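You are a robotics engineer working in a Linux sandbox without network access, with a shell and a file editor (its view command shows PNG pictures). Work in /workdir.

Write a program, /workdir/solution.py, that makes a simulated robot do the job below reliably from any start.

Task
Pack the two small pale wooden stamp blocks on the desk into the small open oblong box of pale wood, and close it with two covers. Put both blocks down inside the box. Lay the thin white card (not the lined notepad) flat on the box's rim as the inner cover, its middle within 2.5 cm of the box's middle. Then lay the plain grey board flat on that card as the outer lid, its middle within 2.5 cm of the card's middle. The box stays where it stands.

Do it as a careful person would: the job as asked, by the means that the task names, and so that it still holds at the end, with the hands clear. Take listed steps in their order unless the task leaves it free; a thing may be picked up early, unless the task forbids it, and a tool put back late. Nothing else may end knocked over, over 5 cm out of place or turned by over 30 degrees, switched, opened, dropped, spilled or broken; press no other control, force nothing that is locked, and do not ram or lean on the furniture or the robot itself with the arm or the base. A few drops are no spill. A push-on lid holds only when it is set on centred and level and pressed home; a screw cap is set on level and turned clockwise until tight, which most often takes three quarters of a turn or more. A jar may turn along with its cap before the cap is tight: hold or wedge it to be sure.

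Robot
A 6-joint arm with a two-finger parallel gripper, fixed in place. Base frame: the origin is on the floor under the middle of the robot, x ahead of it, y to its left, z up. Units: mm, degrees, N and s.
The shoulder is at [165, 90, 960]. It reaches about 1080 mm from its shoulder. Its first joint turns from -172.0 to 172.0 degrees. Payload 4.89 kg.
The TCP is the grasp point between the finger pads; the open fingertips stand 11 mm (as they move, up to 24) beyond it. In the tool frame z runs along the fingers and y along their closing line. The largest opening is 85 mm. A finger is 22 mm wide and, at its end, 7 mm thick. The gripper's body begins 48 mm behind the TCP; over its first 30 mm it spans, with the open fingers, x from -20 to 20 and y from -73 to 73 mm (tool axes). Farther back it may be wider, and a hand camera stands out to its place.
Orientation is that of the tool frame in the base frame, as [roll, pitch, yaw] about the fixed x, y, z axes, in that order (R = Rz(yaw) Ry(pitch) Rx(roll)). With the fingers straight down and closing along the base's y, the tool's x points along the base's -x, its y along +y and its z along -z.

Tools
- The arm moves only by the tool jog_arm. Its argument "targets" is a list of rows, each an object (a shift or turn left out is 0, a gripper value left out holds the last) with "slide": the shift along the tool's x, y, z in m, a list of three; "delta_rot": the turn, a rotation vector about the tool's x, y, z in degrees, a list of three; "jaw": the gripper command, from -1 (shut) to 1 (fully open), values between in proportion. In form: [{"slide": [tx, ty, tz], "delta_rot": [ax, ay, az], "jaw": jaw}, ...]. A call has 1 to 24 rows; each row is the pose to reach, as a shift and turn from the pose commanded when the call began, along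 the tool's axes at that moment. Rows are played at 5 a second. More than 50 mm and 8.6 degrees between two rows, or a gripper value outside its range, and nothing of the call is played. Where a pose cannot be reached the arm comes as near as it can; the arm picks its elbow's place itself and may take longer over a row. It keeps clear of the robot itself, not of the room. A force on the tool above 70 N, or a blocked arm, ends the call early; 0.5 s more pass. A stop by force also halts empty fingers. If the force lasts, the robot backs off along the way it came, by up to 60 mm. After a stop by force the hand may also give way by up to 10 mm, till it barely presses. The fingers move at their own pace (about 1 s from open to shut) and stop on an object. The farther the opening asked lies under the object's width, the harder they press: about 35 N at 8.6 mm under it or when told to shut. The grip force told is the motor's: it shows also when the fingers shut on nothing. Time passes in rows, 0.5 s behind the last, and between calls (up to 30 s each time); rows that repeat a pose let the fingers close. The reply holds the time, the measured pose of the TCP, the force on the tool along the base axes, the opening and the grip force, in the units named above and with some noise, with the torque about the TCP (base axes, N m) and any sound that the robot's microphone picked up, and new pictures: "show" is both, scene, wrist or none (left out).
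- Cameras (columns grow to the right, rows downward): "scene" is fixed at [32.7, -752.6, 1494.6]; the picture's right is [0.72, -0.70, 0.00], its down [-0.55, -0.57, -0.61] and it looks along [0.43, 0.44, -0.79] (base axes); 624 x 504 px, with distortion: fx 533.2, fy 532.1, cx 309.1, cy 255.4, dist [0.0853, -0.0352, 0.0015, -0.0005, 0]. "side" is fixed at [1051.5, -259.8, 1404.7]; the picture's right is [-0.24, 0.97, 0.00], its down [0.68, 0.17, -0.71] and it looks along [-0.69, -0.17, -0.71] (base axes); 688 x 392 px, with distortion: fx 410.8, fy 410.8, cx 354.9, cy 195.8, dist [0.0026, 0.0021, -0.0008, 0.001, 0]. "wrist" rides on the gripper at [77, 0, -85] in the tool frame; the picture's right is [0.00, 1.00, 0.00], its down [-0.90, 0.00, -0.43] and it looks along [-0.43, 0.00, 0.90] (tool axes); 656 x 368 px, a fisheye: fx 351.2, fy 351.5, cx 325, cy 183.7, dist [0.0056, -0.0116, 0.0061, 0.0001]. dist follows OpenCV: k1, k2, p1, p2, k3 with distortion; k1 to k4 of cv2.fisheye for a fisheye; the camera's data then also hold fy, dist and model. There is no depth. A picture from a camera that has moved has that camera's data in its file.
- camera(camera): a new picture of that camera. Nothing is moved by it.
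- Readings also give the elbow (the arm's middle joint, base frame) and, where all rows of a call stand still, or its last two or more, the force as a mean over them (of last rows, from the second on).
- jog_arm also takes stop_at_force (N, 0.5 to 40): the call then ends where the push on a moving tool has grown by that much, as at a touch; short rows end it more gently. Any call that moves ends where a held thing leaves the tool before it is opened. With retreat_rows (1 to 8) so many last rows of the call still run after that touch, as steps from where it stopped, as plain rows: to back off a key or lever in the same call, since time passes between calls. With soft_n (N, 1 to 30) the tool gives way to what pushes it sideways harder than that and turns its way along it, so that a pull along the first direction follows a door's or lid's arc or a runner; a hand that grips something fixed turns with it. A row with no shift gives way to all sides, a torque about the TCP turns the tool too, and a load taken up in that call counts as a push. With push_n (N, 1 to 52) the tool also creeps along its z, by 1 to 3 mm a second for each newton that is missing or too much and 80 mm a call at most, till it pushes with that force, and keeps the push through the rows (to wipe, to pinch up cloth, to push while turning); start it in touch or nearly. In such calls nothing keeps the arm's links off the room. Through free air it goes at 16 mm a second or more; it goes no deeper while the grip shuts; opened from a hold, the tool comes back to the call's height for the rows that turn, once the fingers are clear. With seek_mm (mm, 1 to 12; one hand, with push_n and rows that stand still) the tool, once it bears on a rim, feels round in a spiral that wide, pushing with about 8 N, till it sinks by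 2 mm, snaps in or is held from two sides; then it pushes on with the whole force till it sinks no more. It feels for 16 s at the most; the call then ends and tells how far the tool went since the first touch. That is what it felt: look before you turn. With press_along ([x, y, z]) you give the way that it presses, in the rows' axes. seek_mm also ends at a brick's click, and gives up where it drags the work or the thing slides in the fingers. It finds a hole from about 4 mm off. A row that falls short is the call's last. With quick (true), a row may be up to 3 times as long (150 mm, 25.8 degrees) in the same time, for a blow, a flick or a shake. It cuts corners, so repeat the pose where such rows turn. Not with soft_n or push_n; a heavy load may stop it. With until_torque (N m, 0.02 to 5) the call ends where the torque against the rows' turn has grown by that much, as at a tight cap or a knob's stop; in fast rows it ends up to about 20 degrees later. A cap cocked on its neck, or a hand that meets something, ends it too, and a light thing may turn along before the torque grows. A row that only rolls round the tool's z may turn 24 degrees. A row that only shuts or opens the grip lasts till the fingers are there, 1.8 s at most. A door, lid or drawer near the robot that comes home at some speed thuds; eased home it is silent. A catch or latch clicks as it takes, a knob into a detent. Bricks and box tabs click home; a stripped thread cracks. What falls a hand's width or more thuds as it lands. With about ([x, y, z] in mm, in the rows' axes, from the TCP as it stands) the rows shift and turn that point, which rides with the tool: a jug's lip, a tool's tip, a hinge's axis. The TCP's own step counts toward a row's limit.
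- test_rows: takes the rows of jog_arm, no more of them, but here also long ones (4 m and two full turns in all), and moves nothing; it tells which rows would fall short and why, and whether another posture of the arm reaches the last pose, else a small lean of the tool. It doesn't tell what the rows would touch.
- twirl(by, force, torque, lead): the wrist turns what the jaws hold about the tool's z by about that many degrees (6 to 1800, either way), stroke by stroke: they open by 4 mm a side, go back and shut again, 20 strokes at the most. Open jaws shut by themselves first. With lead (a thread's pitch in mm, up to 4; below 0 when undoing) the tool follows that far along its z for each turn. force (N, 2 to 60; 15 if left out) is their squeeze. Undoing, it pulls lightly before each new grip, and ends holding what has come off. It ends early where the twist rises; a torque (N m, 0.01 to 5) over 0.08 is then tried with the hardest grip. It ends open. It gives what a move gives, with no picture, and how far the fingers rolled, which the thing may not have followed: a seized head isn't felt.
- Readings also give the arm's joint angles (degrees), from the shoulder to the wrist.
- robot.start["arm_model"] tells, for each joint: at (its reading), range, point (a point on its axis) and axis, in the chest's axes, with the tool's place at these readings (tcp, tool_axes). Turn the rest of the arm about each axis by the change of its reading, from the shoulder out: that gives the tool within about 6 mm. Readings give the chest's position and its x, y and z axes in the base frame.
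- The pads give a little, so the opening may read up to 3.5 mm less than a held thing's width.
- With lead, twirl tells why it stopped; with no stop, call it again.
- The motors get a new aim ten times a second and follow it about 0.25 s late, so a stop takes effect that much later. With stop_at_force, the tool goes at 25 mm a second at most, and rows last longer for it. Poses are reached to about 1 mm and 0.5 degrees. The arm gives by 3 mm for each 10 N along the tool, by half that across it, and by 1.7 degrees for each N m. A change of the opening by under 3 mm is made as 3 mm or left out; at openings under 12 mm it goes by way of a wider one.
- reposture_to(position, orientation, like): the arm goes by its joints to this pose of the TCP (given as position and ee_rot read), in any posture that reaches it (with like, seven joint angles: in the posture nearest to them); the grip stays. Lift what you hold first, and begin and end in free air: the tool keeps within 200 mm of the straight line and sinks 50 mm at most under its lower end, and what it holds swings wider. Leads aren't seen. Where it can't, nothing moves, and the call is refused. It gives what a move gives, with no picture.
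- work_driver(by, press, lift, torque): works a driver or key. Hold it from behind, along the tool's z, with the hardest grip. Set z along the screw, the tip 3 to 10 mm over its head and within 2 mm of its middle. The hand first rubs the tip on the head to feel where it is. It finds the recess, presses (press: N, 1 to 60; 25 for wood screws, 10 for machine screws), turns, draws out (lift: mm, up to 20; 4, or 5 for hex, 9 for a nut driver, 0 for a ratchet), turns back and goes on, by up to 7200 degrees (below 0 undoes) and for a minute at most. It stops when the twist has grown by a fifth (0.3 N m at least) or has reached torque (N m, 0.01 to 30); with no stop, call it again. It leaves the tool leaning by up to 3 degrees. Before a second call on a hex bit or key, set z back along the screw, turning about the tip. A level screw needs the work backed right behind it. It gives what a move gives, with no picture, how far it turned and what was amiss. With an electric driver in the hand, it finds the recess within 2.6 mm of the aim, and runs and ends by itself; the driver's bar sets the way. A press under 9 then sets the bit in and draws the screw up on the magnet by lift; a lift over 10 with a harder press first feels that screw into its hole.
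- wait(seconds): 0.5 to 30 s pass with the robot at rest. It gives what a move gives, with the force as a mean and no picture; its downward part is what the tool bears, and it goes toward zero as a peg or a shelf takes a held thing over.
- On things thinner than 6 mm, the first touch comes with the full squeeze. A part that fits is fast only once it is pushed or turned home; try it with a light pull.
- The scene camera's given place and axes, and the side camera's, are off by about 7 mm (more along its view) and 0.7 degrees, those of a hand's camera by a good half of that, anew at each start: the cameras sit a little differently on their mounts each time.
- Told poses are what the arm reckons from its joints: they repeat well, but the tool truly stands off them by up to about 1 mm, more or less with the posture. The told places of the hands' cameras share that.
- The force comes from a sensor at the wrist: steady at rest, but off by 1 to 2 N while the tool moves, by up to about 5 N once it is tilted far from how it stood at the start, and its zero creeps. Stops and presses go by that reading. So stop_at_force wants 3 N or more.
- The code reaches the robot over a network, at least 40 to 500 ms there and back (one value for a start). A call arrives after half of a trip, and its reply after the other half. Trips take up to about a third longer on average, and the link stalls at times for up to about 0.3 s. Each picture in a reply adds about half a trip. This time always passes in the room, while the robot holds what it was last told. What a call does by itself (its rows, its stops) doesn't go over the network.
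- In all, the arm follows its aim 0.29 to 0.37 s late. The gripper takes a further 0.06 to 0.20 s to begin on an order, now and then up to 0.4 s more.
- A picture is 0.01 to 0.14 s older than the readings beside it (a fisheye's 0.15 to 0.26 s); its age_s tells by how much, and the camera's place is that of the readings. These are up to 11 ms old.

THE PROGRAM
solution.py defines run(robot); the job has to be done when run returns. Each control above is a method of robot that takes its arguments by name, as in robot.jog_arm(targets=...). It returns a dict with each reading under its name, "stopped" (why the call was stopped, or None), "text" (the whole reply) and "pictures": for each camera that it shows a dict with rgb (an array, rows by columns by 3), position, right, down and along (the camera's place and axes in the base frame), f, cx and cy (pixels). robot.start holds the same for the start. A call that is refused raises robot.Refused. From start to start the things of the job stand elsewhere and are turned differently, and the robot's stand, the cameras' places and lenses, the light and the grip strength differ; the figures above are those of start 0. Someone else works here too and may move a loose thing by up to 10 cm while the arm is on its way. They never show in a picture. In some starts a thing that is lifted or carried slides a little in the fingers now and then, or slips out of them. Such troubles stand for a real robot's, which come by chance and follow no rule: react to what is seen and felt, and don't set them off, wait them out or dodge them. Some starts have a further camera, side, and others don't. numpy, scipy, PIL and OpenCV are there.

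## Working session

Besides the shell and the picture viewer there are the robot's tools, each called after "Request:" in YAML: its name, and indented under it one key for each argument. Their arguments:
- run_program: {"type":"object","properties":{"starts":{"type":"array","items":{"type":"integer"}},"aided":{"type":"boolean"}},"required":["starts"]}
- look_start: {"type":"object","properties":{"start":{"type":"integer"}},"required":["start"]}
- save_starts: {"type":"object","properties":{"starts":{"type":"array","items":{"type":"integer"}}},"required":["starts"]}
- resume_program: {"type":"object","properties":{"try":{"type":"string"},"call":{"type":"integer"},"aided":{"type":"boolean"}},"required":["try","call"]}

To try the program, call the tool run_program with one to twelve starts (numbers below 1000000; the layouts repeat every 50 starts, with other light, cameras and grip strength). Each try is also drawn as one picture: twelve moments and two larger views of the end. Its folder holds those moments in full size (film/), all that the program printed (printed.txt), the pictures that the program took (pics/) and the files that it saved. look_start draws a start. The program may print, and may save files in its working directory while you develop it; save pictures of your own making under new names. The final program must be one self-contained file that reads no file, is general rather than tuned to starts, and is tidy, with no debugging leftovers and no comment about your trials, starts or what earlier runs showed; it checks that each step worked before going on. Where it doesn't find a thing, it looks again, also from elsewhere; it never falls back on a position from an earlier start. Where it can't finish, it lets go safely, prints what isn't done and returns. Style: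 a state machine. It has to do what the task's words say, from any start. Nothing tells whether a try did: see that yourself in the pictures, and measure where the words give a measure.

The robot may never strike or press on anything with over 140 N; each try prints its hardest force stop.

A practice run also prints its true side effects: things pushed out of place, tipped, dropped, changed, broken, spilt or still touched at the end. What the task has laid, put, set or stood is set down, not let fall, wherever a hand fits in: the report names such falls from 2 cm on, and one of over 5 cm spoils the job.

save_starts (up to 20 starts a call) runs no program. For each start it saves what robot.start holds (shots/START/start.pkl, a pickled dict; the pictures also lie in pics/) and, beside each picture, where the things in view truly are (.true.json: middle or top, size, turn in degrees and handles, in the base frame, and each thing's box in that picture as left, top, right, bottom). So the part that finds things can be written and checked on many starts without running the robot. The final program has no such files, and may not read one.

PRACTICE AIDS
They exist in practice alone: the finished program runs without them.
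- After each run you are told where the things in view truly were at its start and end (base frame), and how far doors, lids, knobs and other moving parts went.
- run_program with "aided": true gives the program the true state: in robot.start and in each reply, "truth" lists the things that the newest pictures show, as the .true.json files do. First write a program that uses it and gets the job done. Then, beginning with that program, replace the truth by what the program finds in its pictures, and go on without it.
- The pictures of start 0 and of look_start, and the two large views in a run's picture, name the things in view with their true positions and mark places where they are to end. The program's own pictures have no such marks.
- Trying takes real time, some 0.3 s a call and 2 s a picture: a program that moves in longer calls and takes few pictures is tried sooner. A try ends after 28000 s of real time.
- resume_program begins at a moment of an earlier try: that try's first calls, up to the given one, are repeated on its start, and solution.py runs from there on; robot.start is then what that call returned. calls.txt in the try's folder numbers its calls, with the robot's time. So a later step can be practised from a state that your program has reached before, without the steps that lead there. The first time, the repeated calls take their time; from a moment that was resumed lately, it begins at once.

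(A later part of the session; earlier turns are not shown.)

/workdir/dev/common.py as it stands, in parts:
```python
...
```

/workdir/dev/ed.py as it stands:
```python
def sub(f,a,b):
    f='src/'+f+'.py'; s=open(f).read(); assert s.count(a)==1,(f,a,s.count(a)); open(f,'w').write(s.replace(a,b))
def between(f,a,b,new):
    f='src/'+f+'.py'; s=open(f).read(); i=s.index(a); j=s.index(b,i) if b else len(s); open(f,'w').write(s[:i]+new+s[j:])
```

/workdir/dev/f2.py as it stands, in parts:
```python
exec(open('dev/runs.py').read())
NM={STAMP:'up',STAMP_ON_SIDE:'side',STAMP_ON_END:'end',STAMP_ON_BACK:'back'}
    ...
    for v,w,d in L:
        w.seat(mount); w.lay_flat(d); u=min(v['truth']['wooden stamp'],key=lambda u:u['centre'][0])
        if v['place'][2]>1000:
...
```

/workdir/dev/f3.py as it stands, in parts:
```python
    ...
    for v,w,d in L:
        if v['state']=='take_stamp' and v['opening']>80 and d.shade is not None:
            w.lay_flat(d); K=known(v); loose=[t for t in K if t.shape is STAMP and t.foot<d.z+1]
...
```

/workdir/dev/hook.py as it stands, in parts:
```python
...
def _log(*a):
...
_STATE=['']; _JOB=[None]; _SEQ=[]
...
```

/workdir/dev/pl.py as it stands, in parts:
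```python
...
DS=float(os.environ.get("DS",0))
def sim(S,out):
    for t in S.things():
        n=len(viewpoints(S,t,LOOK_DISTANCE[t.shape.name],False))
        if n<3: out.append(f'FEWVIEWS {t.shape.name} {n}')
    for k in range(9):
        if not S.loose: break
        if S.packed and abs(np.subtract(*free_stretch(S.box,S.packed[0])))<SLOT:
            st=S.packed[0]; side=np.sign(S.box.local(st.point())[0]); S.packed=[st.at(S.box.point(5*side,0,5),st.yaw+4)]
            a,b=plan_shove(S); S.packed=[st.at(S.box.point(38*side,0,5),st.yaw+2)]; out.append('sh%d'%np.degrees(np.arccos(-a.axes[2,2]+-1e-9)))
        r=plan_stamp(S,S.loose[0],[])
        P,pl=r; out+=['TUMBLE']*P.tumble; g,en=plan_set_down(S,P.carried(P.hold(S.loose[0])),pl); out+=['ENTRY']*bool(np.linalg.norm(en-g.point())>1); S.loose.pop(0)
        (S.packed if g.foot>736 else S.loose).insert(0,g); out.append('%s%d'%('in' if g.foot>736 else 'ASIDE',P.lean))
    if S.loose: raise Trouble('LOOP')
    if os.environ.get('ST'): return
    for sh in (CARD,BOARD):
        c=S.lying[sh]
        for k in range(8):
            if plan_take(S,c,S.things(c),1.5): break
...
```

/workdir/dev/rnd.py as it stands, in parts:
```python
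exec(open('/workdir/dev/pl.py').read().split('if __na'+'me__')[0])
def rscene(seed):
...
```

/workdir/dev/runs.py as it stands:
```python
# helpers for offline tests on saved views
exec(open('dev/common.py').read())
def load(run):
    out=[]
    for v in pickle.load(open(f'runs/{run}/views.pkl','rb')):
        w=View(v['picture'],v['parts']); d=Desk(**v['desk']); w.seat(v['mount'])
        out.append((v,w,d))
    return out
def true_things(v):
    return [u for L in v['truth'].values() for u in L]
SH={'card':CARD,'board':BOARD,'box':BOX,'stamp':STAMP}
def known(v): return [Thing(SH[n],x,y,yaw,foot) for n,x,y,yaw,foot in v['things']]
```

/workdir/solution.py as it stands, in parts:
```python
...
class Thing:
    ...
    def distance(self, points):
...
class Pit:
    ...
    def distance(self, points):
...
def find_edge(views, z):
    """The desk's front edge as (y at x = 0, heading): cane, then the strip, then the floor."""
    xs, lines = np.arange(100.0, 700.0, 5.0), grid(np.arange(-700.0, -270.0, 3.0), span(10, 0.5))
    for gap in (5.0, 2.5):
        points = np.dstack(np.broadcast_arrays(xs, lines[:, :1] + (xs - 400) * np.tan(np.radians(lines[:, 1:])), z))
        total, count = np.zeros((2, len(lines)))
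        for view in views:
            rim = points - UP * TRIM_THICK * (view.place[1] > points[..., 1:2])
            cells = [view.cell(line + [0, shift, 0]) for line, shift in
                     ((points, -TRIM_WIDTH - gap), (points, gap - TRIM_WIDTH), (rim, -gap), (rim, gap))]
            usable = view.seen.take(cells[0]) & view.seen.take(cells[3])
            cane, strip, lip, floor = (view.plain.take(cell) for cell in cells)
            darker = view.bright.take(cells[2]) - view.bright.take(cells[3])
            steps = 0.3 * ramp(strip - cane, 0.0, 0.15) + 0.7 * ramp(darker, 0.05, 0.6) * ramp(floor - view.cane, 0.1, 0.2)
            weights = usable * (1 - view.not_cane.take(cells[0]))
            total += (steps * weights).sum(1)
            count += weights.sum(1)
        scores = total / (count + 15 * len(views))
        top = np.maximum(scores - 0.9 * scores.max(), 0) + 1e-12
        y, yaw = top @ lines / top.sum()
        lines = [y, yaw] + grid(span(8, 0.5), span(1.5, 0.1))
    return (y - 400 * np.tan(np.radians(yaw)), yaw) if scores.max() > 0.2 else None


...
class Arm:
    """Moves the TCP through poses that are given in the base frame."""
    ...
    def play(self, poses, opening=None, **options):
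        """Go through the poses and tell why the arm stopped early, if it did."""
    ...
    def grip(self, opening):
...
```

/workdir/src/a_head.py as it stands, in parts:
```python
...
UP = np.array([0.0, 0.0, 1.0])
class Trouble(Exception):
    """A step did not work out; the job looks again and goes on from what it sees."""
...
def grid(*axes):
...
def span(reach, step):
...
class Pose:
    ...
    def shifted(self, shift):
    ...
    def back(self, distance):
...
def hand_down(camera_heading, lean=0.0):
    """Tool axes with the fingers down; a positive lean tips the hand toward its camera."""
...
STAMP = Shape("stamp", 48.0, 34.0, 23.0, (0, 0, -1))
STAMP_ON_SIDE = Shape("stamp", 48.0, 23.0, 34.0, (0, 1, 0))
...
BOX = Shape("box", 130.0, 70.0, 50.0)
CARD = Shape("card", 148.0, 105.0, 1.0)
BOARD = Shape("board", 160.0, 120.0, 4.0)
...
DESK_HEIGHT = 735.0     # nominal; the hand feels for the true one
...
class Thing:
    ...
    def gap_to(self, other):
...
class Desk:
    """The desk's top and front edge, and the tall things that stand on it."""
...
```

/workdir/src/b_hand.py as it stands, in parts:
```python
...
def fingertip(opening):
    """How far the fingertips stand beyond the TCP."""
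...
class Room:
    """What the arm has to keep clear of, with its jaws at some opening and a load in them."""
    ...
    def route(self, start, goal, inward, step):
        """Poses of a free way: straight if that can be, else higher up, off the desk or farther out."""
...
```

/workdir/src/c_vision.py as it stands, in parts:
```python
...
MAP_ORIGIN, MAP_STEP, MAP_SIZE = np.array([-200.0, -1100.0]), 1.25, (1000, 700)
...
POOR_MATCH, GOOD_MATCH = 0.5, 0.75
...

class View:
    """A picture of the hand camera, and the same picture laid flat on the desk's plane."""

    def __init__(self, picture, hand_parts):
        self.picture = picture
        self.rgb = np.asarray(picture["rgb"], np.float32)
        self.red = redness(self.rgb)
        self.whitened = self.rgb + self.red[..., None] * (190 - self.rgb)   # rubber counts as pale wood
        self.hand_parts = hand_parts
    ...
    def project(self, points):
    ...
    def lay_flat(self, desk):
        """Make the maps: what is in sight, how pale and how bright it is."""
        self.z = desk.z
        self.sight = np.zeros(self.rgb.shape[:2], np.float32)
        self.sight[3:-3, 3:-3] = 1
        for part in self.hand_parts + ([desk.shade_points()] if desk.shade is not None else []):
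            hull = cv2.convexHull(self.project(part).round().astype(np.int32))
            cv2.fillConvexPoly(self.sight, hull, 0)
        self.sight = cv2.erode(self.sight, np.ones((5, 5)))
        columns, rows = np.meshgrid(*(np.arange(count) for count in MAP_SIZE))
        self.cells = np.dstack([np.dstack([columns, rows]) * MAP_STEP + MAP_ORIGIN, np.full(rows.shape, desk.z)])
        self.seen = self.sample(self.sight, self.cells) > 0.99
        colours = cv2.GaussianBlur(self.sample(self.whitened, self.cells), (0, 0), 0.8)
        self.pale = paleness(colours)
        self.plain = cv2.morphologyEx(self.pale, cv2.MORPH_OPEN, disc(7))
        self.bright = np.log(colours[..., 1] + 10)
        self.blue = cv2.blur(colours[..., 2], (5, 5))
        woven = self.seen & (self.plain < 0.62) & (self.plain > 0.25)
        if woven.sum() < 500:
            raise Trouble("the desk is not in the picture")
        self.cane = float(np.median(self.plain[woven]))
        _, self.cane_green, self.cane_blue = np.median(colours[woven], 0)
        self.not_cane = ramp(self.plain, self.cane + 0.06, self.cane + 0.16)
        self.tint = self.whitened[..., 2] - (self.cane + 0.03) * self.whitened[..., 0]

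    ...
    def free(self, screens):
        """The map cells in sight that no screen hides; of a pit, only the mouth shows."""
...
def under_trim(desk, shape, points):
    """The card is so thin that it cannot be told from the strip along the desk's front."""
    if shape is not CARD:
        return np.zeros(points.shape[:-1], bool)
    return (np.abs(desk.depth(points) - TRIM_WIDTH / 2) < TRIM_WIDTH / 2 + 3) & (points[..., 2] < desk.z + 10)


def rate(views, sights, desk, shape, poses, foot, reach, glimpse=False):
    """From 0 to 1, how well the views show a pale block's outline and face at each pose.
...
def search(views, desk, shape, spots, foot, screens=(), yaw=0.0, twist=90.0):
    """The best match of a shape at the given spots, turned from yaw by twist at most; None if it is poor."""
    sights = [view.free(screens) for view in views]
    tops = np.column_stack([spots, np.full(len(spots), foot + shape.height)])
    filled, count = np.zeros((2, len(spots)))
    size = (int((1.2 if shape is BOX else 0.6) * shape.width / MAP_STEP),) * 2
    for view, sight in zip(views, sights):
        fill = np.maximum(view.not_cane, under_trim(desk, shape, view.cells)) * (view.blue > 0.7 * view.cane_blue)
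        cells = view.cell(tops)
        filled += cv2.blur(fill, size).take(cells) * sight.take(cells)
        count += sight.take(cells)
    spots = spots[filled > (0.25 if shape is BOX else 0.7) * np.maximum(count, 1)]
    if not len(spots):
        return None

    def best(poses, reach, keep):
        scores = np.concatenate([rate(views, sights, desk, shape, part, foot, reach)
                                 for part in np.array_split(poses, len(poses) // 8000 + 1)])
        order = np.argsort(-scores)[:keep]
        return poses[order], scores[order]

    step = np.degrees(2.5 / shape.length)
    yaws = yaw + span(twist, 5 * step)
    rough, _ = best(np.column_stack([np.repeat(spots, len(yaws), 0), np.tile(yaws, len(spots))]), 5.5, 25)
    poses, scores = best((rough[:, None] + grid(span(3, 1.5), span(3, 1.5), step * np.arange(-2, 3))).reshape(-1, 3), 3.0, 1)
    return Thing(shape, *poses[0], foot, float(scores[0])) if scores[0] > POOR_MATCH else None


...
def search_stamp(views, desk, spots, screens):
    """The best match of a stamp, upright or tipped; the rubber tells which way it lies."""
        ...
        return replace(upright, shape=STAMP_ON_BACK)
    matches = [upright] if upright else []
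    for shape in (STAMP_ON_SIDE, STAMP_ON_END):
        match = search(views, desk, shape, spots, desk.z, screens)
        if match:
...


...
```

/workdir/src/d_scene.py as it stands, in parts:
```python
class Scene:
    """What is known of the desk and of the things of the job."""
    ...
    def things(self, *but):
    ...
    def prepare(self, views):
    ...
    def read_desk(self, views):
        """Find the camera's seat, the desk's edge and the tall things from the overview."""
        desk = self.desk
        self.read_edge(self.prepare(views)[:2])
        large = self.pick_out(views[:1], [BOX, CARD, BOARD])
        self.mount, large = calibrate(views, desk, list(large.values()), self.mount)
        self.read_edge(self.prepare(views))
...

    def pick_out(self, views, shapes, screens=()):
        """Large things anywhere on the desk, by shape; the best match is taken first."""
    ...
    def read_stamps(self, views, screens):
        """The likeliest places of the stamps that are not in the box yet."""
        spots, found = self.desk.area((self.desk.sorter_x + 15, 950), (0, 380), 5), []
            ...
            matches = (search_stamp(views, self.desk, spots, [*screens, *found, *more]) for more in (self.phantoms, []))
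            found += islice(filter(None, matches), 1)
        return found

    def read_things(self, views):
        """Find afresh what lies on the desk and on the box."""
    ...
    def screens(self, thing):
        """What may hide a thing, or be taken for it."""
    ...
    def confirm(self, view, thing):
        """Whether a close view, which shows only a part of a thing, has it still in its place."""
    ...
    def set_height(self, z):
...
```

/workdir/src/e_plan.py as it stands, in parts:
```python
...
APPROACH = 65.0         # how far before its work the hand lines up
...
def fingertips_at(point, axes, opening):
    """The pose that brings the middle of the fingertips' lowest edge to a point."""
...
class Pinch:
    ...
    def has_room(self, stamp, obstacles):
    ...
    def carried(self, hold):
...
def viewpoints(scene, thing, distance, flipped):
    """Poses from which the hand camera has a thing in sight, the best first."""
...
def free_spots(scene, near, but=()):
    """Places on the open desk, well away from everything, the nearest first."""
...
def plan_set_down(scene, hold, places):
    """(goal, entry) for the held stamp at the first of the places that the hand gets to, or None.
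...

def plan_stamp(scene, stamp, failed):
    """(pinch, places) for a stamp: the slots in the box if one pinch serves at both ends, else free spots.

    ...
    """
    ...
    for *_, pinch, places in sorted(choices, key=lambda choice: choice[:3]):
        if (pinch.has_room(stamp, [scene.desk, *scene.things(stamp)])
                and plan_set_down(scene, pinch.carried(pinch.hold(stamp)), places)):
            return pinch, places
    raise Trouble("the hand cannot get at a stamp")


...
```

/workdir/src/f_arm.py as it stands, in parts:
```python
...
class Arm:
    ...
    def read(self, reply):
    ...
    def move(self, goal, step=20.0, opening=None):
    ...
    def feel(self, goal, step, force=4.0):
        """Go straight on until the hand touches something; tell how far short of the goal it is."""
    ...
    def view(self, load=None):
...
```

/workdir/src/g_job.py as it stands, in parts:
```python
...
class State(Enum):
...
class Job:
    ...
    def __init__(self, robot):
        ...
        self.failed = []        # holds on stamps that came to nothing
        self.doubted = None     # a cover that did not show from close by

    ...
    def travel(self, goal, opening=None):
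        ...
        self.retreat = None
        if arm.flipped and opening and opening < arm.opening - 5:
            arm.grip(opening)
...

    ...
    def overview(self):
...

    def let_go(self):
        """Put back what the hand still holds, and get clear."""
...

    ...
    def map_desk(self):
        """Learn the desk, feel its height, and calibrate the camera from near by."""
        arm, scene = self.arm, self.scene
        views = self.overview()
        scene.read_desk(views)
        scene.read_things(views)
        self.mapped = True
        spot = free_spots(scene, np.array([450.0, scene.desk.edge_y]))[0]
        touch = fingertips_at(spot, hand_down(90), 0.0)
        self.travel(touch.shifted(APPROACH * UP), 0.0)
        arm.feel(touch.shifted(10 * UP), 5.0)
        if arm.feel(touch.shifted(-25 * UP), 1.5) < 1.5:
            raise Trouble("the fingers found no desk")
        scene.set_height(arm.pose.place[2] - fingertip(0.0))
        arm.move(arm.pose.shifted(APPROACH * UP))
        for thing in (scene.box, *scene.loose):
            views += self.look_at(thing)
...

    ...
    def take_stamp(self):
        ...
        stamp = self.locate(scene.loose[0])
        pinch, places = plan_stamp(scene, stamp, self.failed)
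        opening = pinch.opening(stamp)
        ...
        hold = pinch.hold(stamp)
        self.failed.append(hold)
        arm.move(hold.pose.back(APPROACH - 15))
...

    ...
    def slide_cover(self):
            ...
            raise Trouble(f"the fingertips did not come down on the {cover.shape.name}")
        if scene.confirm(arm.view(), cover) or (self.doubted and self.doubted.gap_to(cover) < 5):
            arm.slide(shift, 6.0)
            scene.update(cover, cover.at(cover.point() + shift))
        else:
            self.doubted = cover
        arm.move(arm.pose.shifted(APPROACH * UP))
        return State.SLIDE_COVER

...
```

```bash
cd /workdir; cat > /tmp/e1.py <<'E'
exec(open('dev/ed.py').read())
sub('c_vision','''class View:''','''def map_points(z, stride):
    """The middles of the map's cells, taken stride by stride together."""
    columns, rows = np.meshgrid(*(np.arange(0, count, stride) + (stride - 1) / 2 for count in MAP_SIZE))
    return np.dstack([np.dstack([columns, rows]) * MAP_STEP + MAP_ORIGIN, np.full(rows.shape, z)])


class View:''')
between('c_vision','        columns, rows = np.meshgrid(*(np.arange(count) for count in MAP_SIZE))','        self.pale =','''        coarse = map_points(desk.z, 2)
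        self.trim = cv2.resize(under_trim(desk, CARD, coarse).astype(np.uint8), MAP_SIZE) > 0
        pixels = cv2.resize(self.project(coarse).astype(np.float32), MAP_SIZE)
        self.seen = cv2.remap(self.sight, pixels, None, cv2.INTER_LINEAR) > 0.99
        colours = cv2.GaussianBlur(cv2.remap(self.whitened, pixels, None, cv2.INTER_LINEAR), (0, 0), 0.8)
''')
sub('c_vision','''    if shape is not CARD:
''','''    if shape is not CARD or desk.edge_y is None:
''')
sub('c_vision','np.maximum(view.not_cane, under_trim(desk, shape, view.cells))','np.maximum(view.not_cane, view.trim & (shape is CARD))')
sub('c_vision','len(poses) // 8000 + 1','len(poses) // 2000 + 1')
sub('c_vision','''    matches = [upright] if upright else []
''','''    if upright and upright.score > 0.9:
        return upright
    matches = [upright] if upright else []
''')
sub('d_scene','''        large = self.pick_out(views[:1], [BOX, CARD, BOARD])
''','''        large = self.pick_out(self.prepare(views[:1]), [BOX, CARD, BOARD])
''')
sub('d_scene','''            found += islice(filter(None, matches), 1)
        return found
''','''            found += islice(filter(None, matches), 1)
        return sorted(found, key=lambda stamp: (stamp.score < GOOD_MATCH, -np.linalg.norm(stamp.xy - self.desk.shade)))
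''')
sub('d_scene','''"""The likeliest places of the stamps that are not in the box yet."""''','''"""The likeliest places of the stamps that are not in the box yet; the one farther from the lamp first."""''')
# plan: a route must exist
sub('e_plan','def plan_stamp(scene, stamp, failed):','def plan_stamp(scene, stamp, start, failed):')
sub('e_plan','''        if (pinch.has_room(stamp, [scene.desk, *scene.things(stamp)])
                and plan_set_down(scene, pinch.carried(pinch.hold(stamp)), places)):
            return pinch, places
''','''        if pinch.has_room(stamp, [scene.desk, *scene.things(stamp)]):
            hold, room = pinch.hold(stamp), Room([scene.desk, *scene.things()], pinch.opening(stamp))
            if (plan_set_down(scene, pinch.carried(hold), places)
                    and room.route(start, hold.pose.back(APPROACH), scene.desk.inward, 40.0)):
                return pinch, places
''')
between('g_job','''        """Learn the desk, feel''','        for thing in (scene.box','''        """Learn the desk, feel its height, and calibrate the camera from near by."""
        scene = self.scene
        views = self.overview()
        scene.read_desk(views)
        scene.read_things(views)
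        self.mapped = True
        heights = []
        for x in (450.0, 300.0, 600.0):
            heights.append(self.feel_height(free_spots(scene, np.array([x, scene.desk.edge_y]))[0]))
            if min(heights) < DESK_HEIGHT + 2.0:    # anything higher may be a thing that lies there now
                break
        scene.set_height(min(heights))
''')
sub('g_job','''    def let_go(self):''','''    def still_there(self, thing):
        """Whether a last look from close by has a thing in its place, or a full look has already settled that doubt."""
        if self.scene.confirm(self.arm.view(), thing) or (self.doubted and self.doubted.gap_to(thing) < 5):
            return True
        self.doubted = thing
        return False

    def feel_height(self, spot):
        arm, touch = self.arm, fingertips_at(spot, hand_down(90), 0.0)
        self.travel(touch.shifted(APPROACH * UP), 0.0)
        if arm.feel(touch.shifted(10 * UP), 5.0) < 3.0 and arm.feel(touch.shifted(-25 * UP), 1.5) < 1.5:
            raise Trouble("the fingers found no desk")
        height = arm.pose.place[2] - fingertip(0.0)
        arm.move(self.retreat)
        return height

    def let_go(self):''')
between('g_job','        pinch, places = plan_stamp','        self.failed.append(hold)','''        pinch, places = plan_stamp(scene, stamp, arm.pose, self.failed)
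        hold, opening = pinch.hold(stamp), pinch.opening(stamp)
        self.travel(hold.pose.back(APPROACH), opening)
        if not self.still_there(stamp):
            return State.TAKE_STAMP
''')
sub('g_job','''        if scene.confirm(arm.view(), cover) or (self.doubted and self.doubted.gap_to(cover) < 5):
''','''        if self.still_there(cover):
''')
sub('g_job','''        else:
            self.doubted = cover
''','')
sub('g_job','# a cover that did not show from close by','# a thing that did not show from close by')
sub('g_job','if arm.flipped and opening and opening < arm.opening - 5:','if opening is not None and opening < arm.opening - 5:')
s=open('dev/pl.py').read().replace("r=plan_stamp(S,S.loose[0],[])","r=plan_stamp(S,S.loose[0],viewpoints(S,S.loose[0],200,False)[0],[])").replace("def sim(S,out):\n","def sim(S,out):\n    S.loose.sort(key=lambda t:-np.linalg.norm(t.xy-S.desk.shade))\n"); open('dev/pl.py','w').write(s)
E
python3 /tmp/e1.py; python3 dev/mem.py; cat > dev/f4.py <<'E'
# confirm() on approach views
exec(open('dev/runs.py').read())
import re
for run in sys.argv[1:]:
    if not os.path.exists(f'runs/{run}/views.pkl'): continue
    out=[]
    for v in pickle.load(open(f'runs/{run}/views.pkl','rb')):
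        if v['state']=='take_stamp' and v['opening']<80:
            w=View(v['picture'],v['parts']); S=Scene(); S.desk=d=Desk(**v['desk']); S.mount=v['mount']; K=known(v)
            S.box=K[0]; S.lying={t.shape:t for t in K if t.shape in (CARD,BOARD)}; S.loose=[t for t in K if t.shape is STAMP and t.foot<d.z+1]
            t=S.loose[0]; u=min(v['truth']['wooden stamp'],key=lambda u:np.hypot(u['centre'][0]-t.x,u['centre'][1]-t.y))
            if u['tilt']>45: t=S.loose[0]=replace(t,shape=STAMP_ON_SIDE)
            poses=[t.x,t.y,t.yaw]+grid(span(4,2),span(4,2),span(2,1)); sight=S.prepare([w])[0].free(S.screens(t))
            sc=rate([w],[sight],d,t.shape,poses,t.foot,3.5,True).max(); e=np.hypot(u['centre'][0]-t.x,u['centre'][1]-t.y)
            out.append('%s%.2f/l%d'%('MOVED' if e>6 else '',sc,np.degrees(np.arccos(-v['axes'][2,2]-1e-9))))
    print(run,*out[:9],flush=True)
E
python3 dev/f4.py $(cd runs; ls -d 009_*) > v/m0.txt & python3 dev/f4.py $(cd runs; ls -d 014_*) > v/m1.txt; wait; cat v/m0.txt v/m1.txt
```

```text
import 95 MB 0.5s
load 153 MB 0.6s
desk 366 MB 4.9s
things 366 MB 19.9s
recal 366 MB 21.2s
['box 0.91(0.9 -0.6 0.1)', 'board 0.93(0.8 -1.2 -0.1)', 'card 0.83(1.3 -0.8 -0.2)', 'stamp 0.97(0.9 -0.5 -0.2)', 'stamp 0.90(1.0 -0.8 0.3)'] [-2.91  2.05 -3.11 -0.   -0.28 -0.15] Desk(z=735.0, edge_y=np.float64(-463.1531022577778), yaw=np.float64(-0.03666327894957279), sorter_x=-58.0, shade=array([ 638.85410397, -694.56386818]), foot=array([ 710.85410397, -720.06386818]))
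009_start13 1.00/l0 1.00/l25
009_start15 1.00/l14 MOVED0.00/l39
009_start18 1.00/l20 1.00/l0
009_start2 0.77/l20 0.75/l20 0.93/l20
009_start21 1.00/l14 1.00/l13 1.00/l13
009_start22 0.95/l8 0.98/l24 0.97/l25
009_start26 1.00/l8 0.93/l7
009_start39 1.00/l7 1.00/l8
009_start6 1.00/l14 1.00/l20
009_start9 1.00/l14 0.98/l13
014_start11 0.92/l20 0.87/l8
014_start12 1.00/l8 0.98/l7
014_start14 0.97/l8 1.00/l8
014_start15 1.00/l39 1.00/l14 1.00/l0
014_start22 0.97/l25 0.95/l24 0.97/l7 0.98/l25
014_start3 1.00/l8 1.00/l34 1.00/l8 0.72/l35 0.71/l35 0.71/l36 0.71/l35 0.73/l36 0.73/l35
014_start4 0.53/l20 0.53/l20 0.53/l19 0.54/l20 0.53/l20 0.53/l19 0.54/l20 0.54/l20 0.54/l20
014_start5 1.00/l0 0.96/l0
014_start6 1.00/l13 1.00/l13 1.00/l20
014_start7 1.00/l20 1.00/l20
014_start8 1.00/l19 0.99/l14 1.00/l14
```

```bash
cd /workdir; cat > /tmp/t.py <<'E'
exec(open('dev/runs.py').read())
import tracemalloc; tracemalloc.start()
V=pickle.load(open('runs/014_start5/views.pkl','rb'))[:7]; W=[View(v['picture'],v['parts']) for v in V]
def spy(n):
    f=globals()[n]
    def g(*a,**k):
        tracemalloc.reset_peak(); b=tracemalloc.get_traced_memory()[0]; t=time.process_time(); r=f(*a,**k)
        if tracemalloc.get_traced_memory()[1]-b>3e7 or time.process_time()-t>1: print(n,getattr(a[2],'name','') if len(a)>2 else '',b>>20,(tracemalloc.get_traced_memory()[1]-b)>>20,'%.1fs'%(time.process_time()-t))
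        return r
    globals()[n]=g
for n in 'find_edge find_lamp_part search find_sorter'.split(): spy(n)
S=Scene(); S.read_desk(W[:4]); S.read_things(W[:4]); print({k:(v.dtype,v.nbytes>>20) for k,v in vars(W[0]).items() if hasattr(v,'nbytes') and v.nbytes>1e5})
E
python3 /tmp/t.py
```

```text
find_edge  116 125 0.3s
find_edge  116 125 0.6s
search card 116 16 2.1s
search board 116 16 2.0s
search box 116 20 5.5s
search stamp 116 18 1.4s
search stamp 116 18 1.3s
search stamp 116 18 1.3s
search stamp 116 17 1.0s
{'rgb': (dtype('float32'), 2), 'red': (dtype('float32'), 0), 'whitened': (dtype('float32'), 2), 'sight': (dtype('float32'), 0), 'trim': (dtype('bool'), 0), 'seen': (dtype('bool'), 0), 'pale': (dtype('float32'), 2), 'plain': (dtype('float32'), 2), 'bright': (dtype('float32'), 2), 'blue': (dtype('float32'), 2), 'not_cane': (dtype('float32'), 2), 'tint': (dtype('float32'), 0)}
```

```bash
cd /workdir; cat > /tmp/e1.py <<'E'
exec(open('dev/ed.py').read())
sub('c_vision','span(10, 0.5))','span(10, 1.0))')
E
python3 /tmp/e1.py; cat > dev/fault.py <<'E'

# practice only: let go of the load in mid carry, once
_RNG=np.random.default_rng(); _F={'left':int(_RNG.integers(1,3)),'seen':None}; _follow=Arm.follow
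def _faulty(self,poses,opening=None,**o):
    job=_JOB[0]; h=job.hold
    if h and _STATE[0]=={'stamp':'put_stamp','cover':'lay_cover'}[FAULT] and _F['seen'] is not h and len(poses)>3:
        _F['seen']=h; _F['left']-=1
        if _F['left']==0:
            over=[i for i,p in enumerate(poses) if any(c.distance(np.array([*p.place[:2],c.top]))<1 for c in job.scene.lying.values())]
            k=int(_RNG.choice(over)) if over and FAULT=='stamp' else int(_RNG.integers(1,len(poses)))
            k=max(k-1,1); _log('** INJECT',k,len(poses),poses[k].place.round()); print('INJECT',h.thing.shape.name,poses[k].place.round())
            self.play(poses[:k]); self.play(poses[k:k+2],h.width+20)
            if FAULT=='cover': self.move(self.pose.back(22))
            self.grip(0.); raise Trouble('injected slip')
    return _follow(self,poses,opening,**o)
Arm.follow=_faulty
E
cat > build.sh <<'E'
#!/bin/bash
# build.sh [dev [stamp|cover]]
cd /workdir; cat src/[a-z]_*.py > solution.py; [ "$1" = dev ] && cat dev/hook.py >> solution.py
[ -n "$2" ] && { echo "FAULT='$2'"; cat dev/fault.py; } >> solution.py
python3 -m py_compile solution.py && wc -l solution.py; rm -rf __pycache__
E
cat > dev/sum.sh <<'E'
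#!/bin/bash
# sum.sh run : the notable log lines
grep -v '^   #\|truth\|      |\|== recover\|== check_box\|recognise box\|confirm.*True\|  desk' /workdir/runs/$1/log.txt | cut -c1-${W:-170} | sed -n "${2:-1,200}p"
E
chmod +x dev/sum.sh; python3 dev/mem.py | tail -2; (ST=1 python3 dev/pl.py 'range(40)' | paste - - - - ) 2>&1; ./build.sh dev stamp; grep -h 'SLID.*put_stamp' runs/014_start22/log.txt | head -3 | cut -c1-150
```

```text
recal 298 MB 21.1s
['box 0.91(0.9 -0.6 0.1)', 'board 0.93(0.7 -1.1 -0.1)', 'card 0.83(1.3 -0.8 -0.2)', 'stamp 0.97(0.9 -0.5 -0.2)', 'stamp 0.89(1.0 -0.8 0.1)'] [-2.92  2.17 -3.29 -0.01 -0.27 -0.16] Desk(z=735.0, edge_y=np.float64(-463.0446601855134), yaw=np.float64(-0.04061631128314982), sorter_x=-58.0, shade=array([ 638.83837347, -694.4997093 ]), foot=array([ 709.33837347, -719.9997093 ]))
0 in0 sh0 in0 1s	1 in0 sh0 in0 1s	2 in20 sh20 in20 1s	3 in8 sh8 ASIDE35 in8 1s
4 in20 sh20 in14 1s	5 in0 sh0 in0 1s	6 in14 sh25 in-20 1s	7 in20 sh20 in20 1s
8 in20 sh20 ASIDE14 in14 1s	9 ENTRY in-14 sh8 in-14 1s	10 in0 sh0 in0 1s	11 in20 sh14 in8 1s
12 in14 sh8 in8 1s	13 in0 sh8 in25 1s	14 in8 sh8 in8 1s	15 in14 sh14 ASIDE39 in0 1s
16 in14 sh14 in14 1s	17 in14 sh14 in14 1s	18 in8 sh8 in20 1s	19 in8 sh8 in0 1s
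20 in14 sh14 in25 1s	21 ENTRY in14 sh14 in-14 1s	22 ENTRY in-25 sh20 ASIDE14 in-25 2s	23 in14 sh14 in14 1s
24 in14 sh14 in8 1s	25 in20 sh20 in30 1s	26 in8 sh8 in8 1s	27 in0 sh8 in30 1s
28 in8 sh8 in0 1s	29 in-8 sh14 ASIDE30 in-8 1s	30 in0 sh0 in0 1s	31 in8 sh8 ASIDE43 in0 1s
32 in0 sh0 in14 1s	33 in8 sh8 in8 1s	34 in0 sh8 in-8 1s	35 in0 sh0 in0 1s
36 in0 sh0 ASIDE39 in0 1s	37 in30 sh14 ASIDE49 in-8 1s	38 in8 sh8 ASIDE35 in8 1s	39 in8 sh8 in8 1s
1790 solution.py
** SLID wooden stamp put_stamp # 32 [-10.  -10.9  60.1] ([430.0, -479.0, 747.0], 72.0, 1)
```

```bash
cd /workdir && cat build.sh && wc -l src/* && ls
```

```text
#!/bin/bash
# build.sh [dev [stamp|cover]]
cd /workdir; cat src/[a-z]_*.py > solution.py; [ "$1" = dev ] && cat dev/hook.py >> solution.py
[ -n "$2" ] && { echo "FAULT='$2'"; cat dev/fault.py; } >> solution.py
python3 -m py_compile solution.py && wc -l solution.py; rm -rf __pycache__
  252 src/a_head.py
  126 src/b_hand.py
  419 src/c_vision.py
  135 src/d_scene.py
  331 src/e_plan.py
   74 src/f_arm.py
  346 src/g_job.py
 1683 total
build.sh
dev
mont.py
pics
runs
shots
solution.py
src
start0
tr.py
tr2.py
v
```

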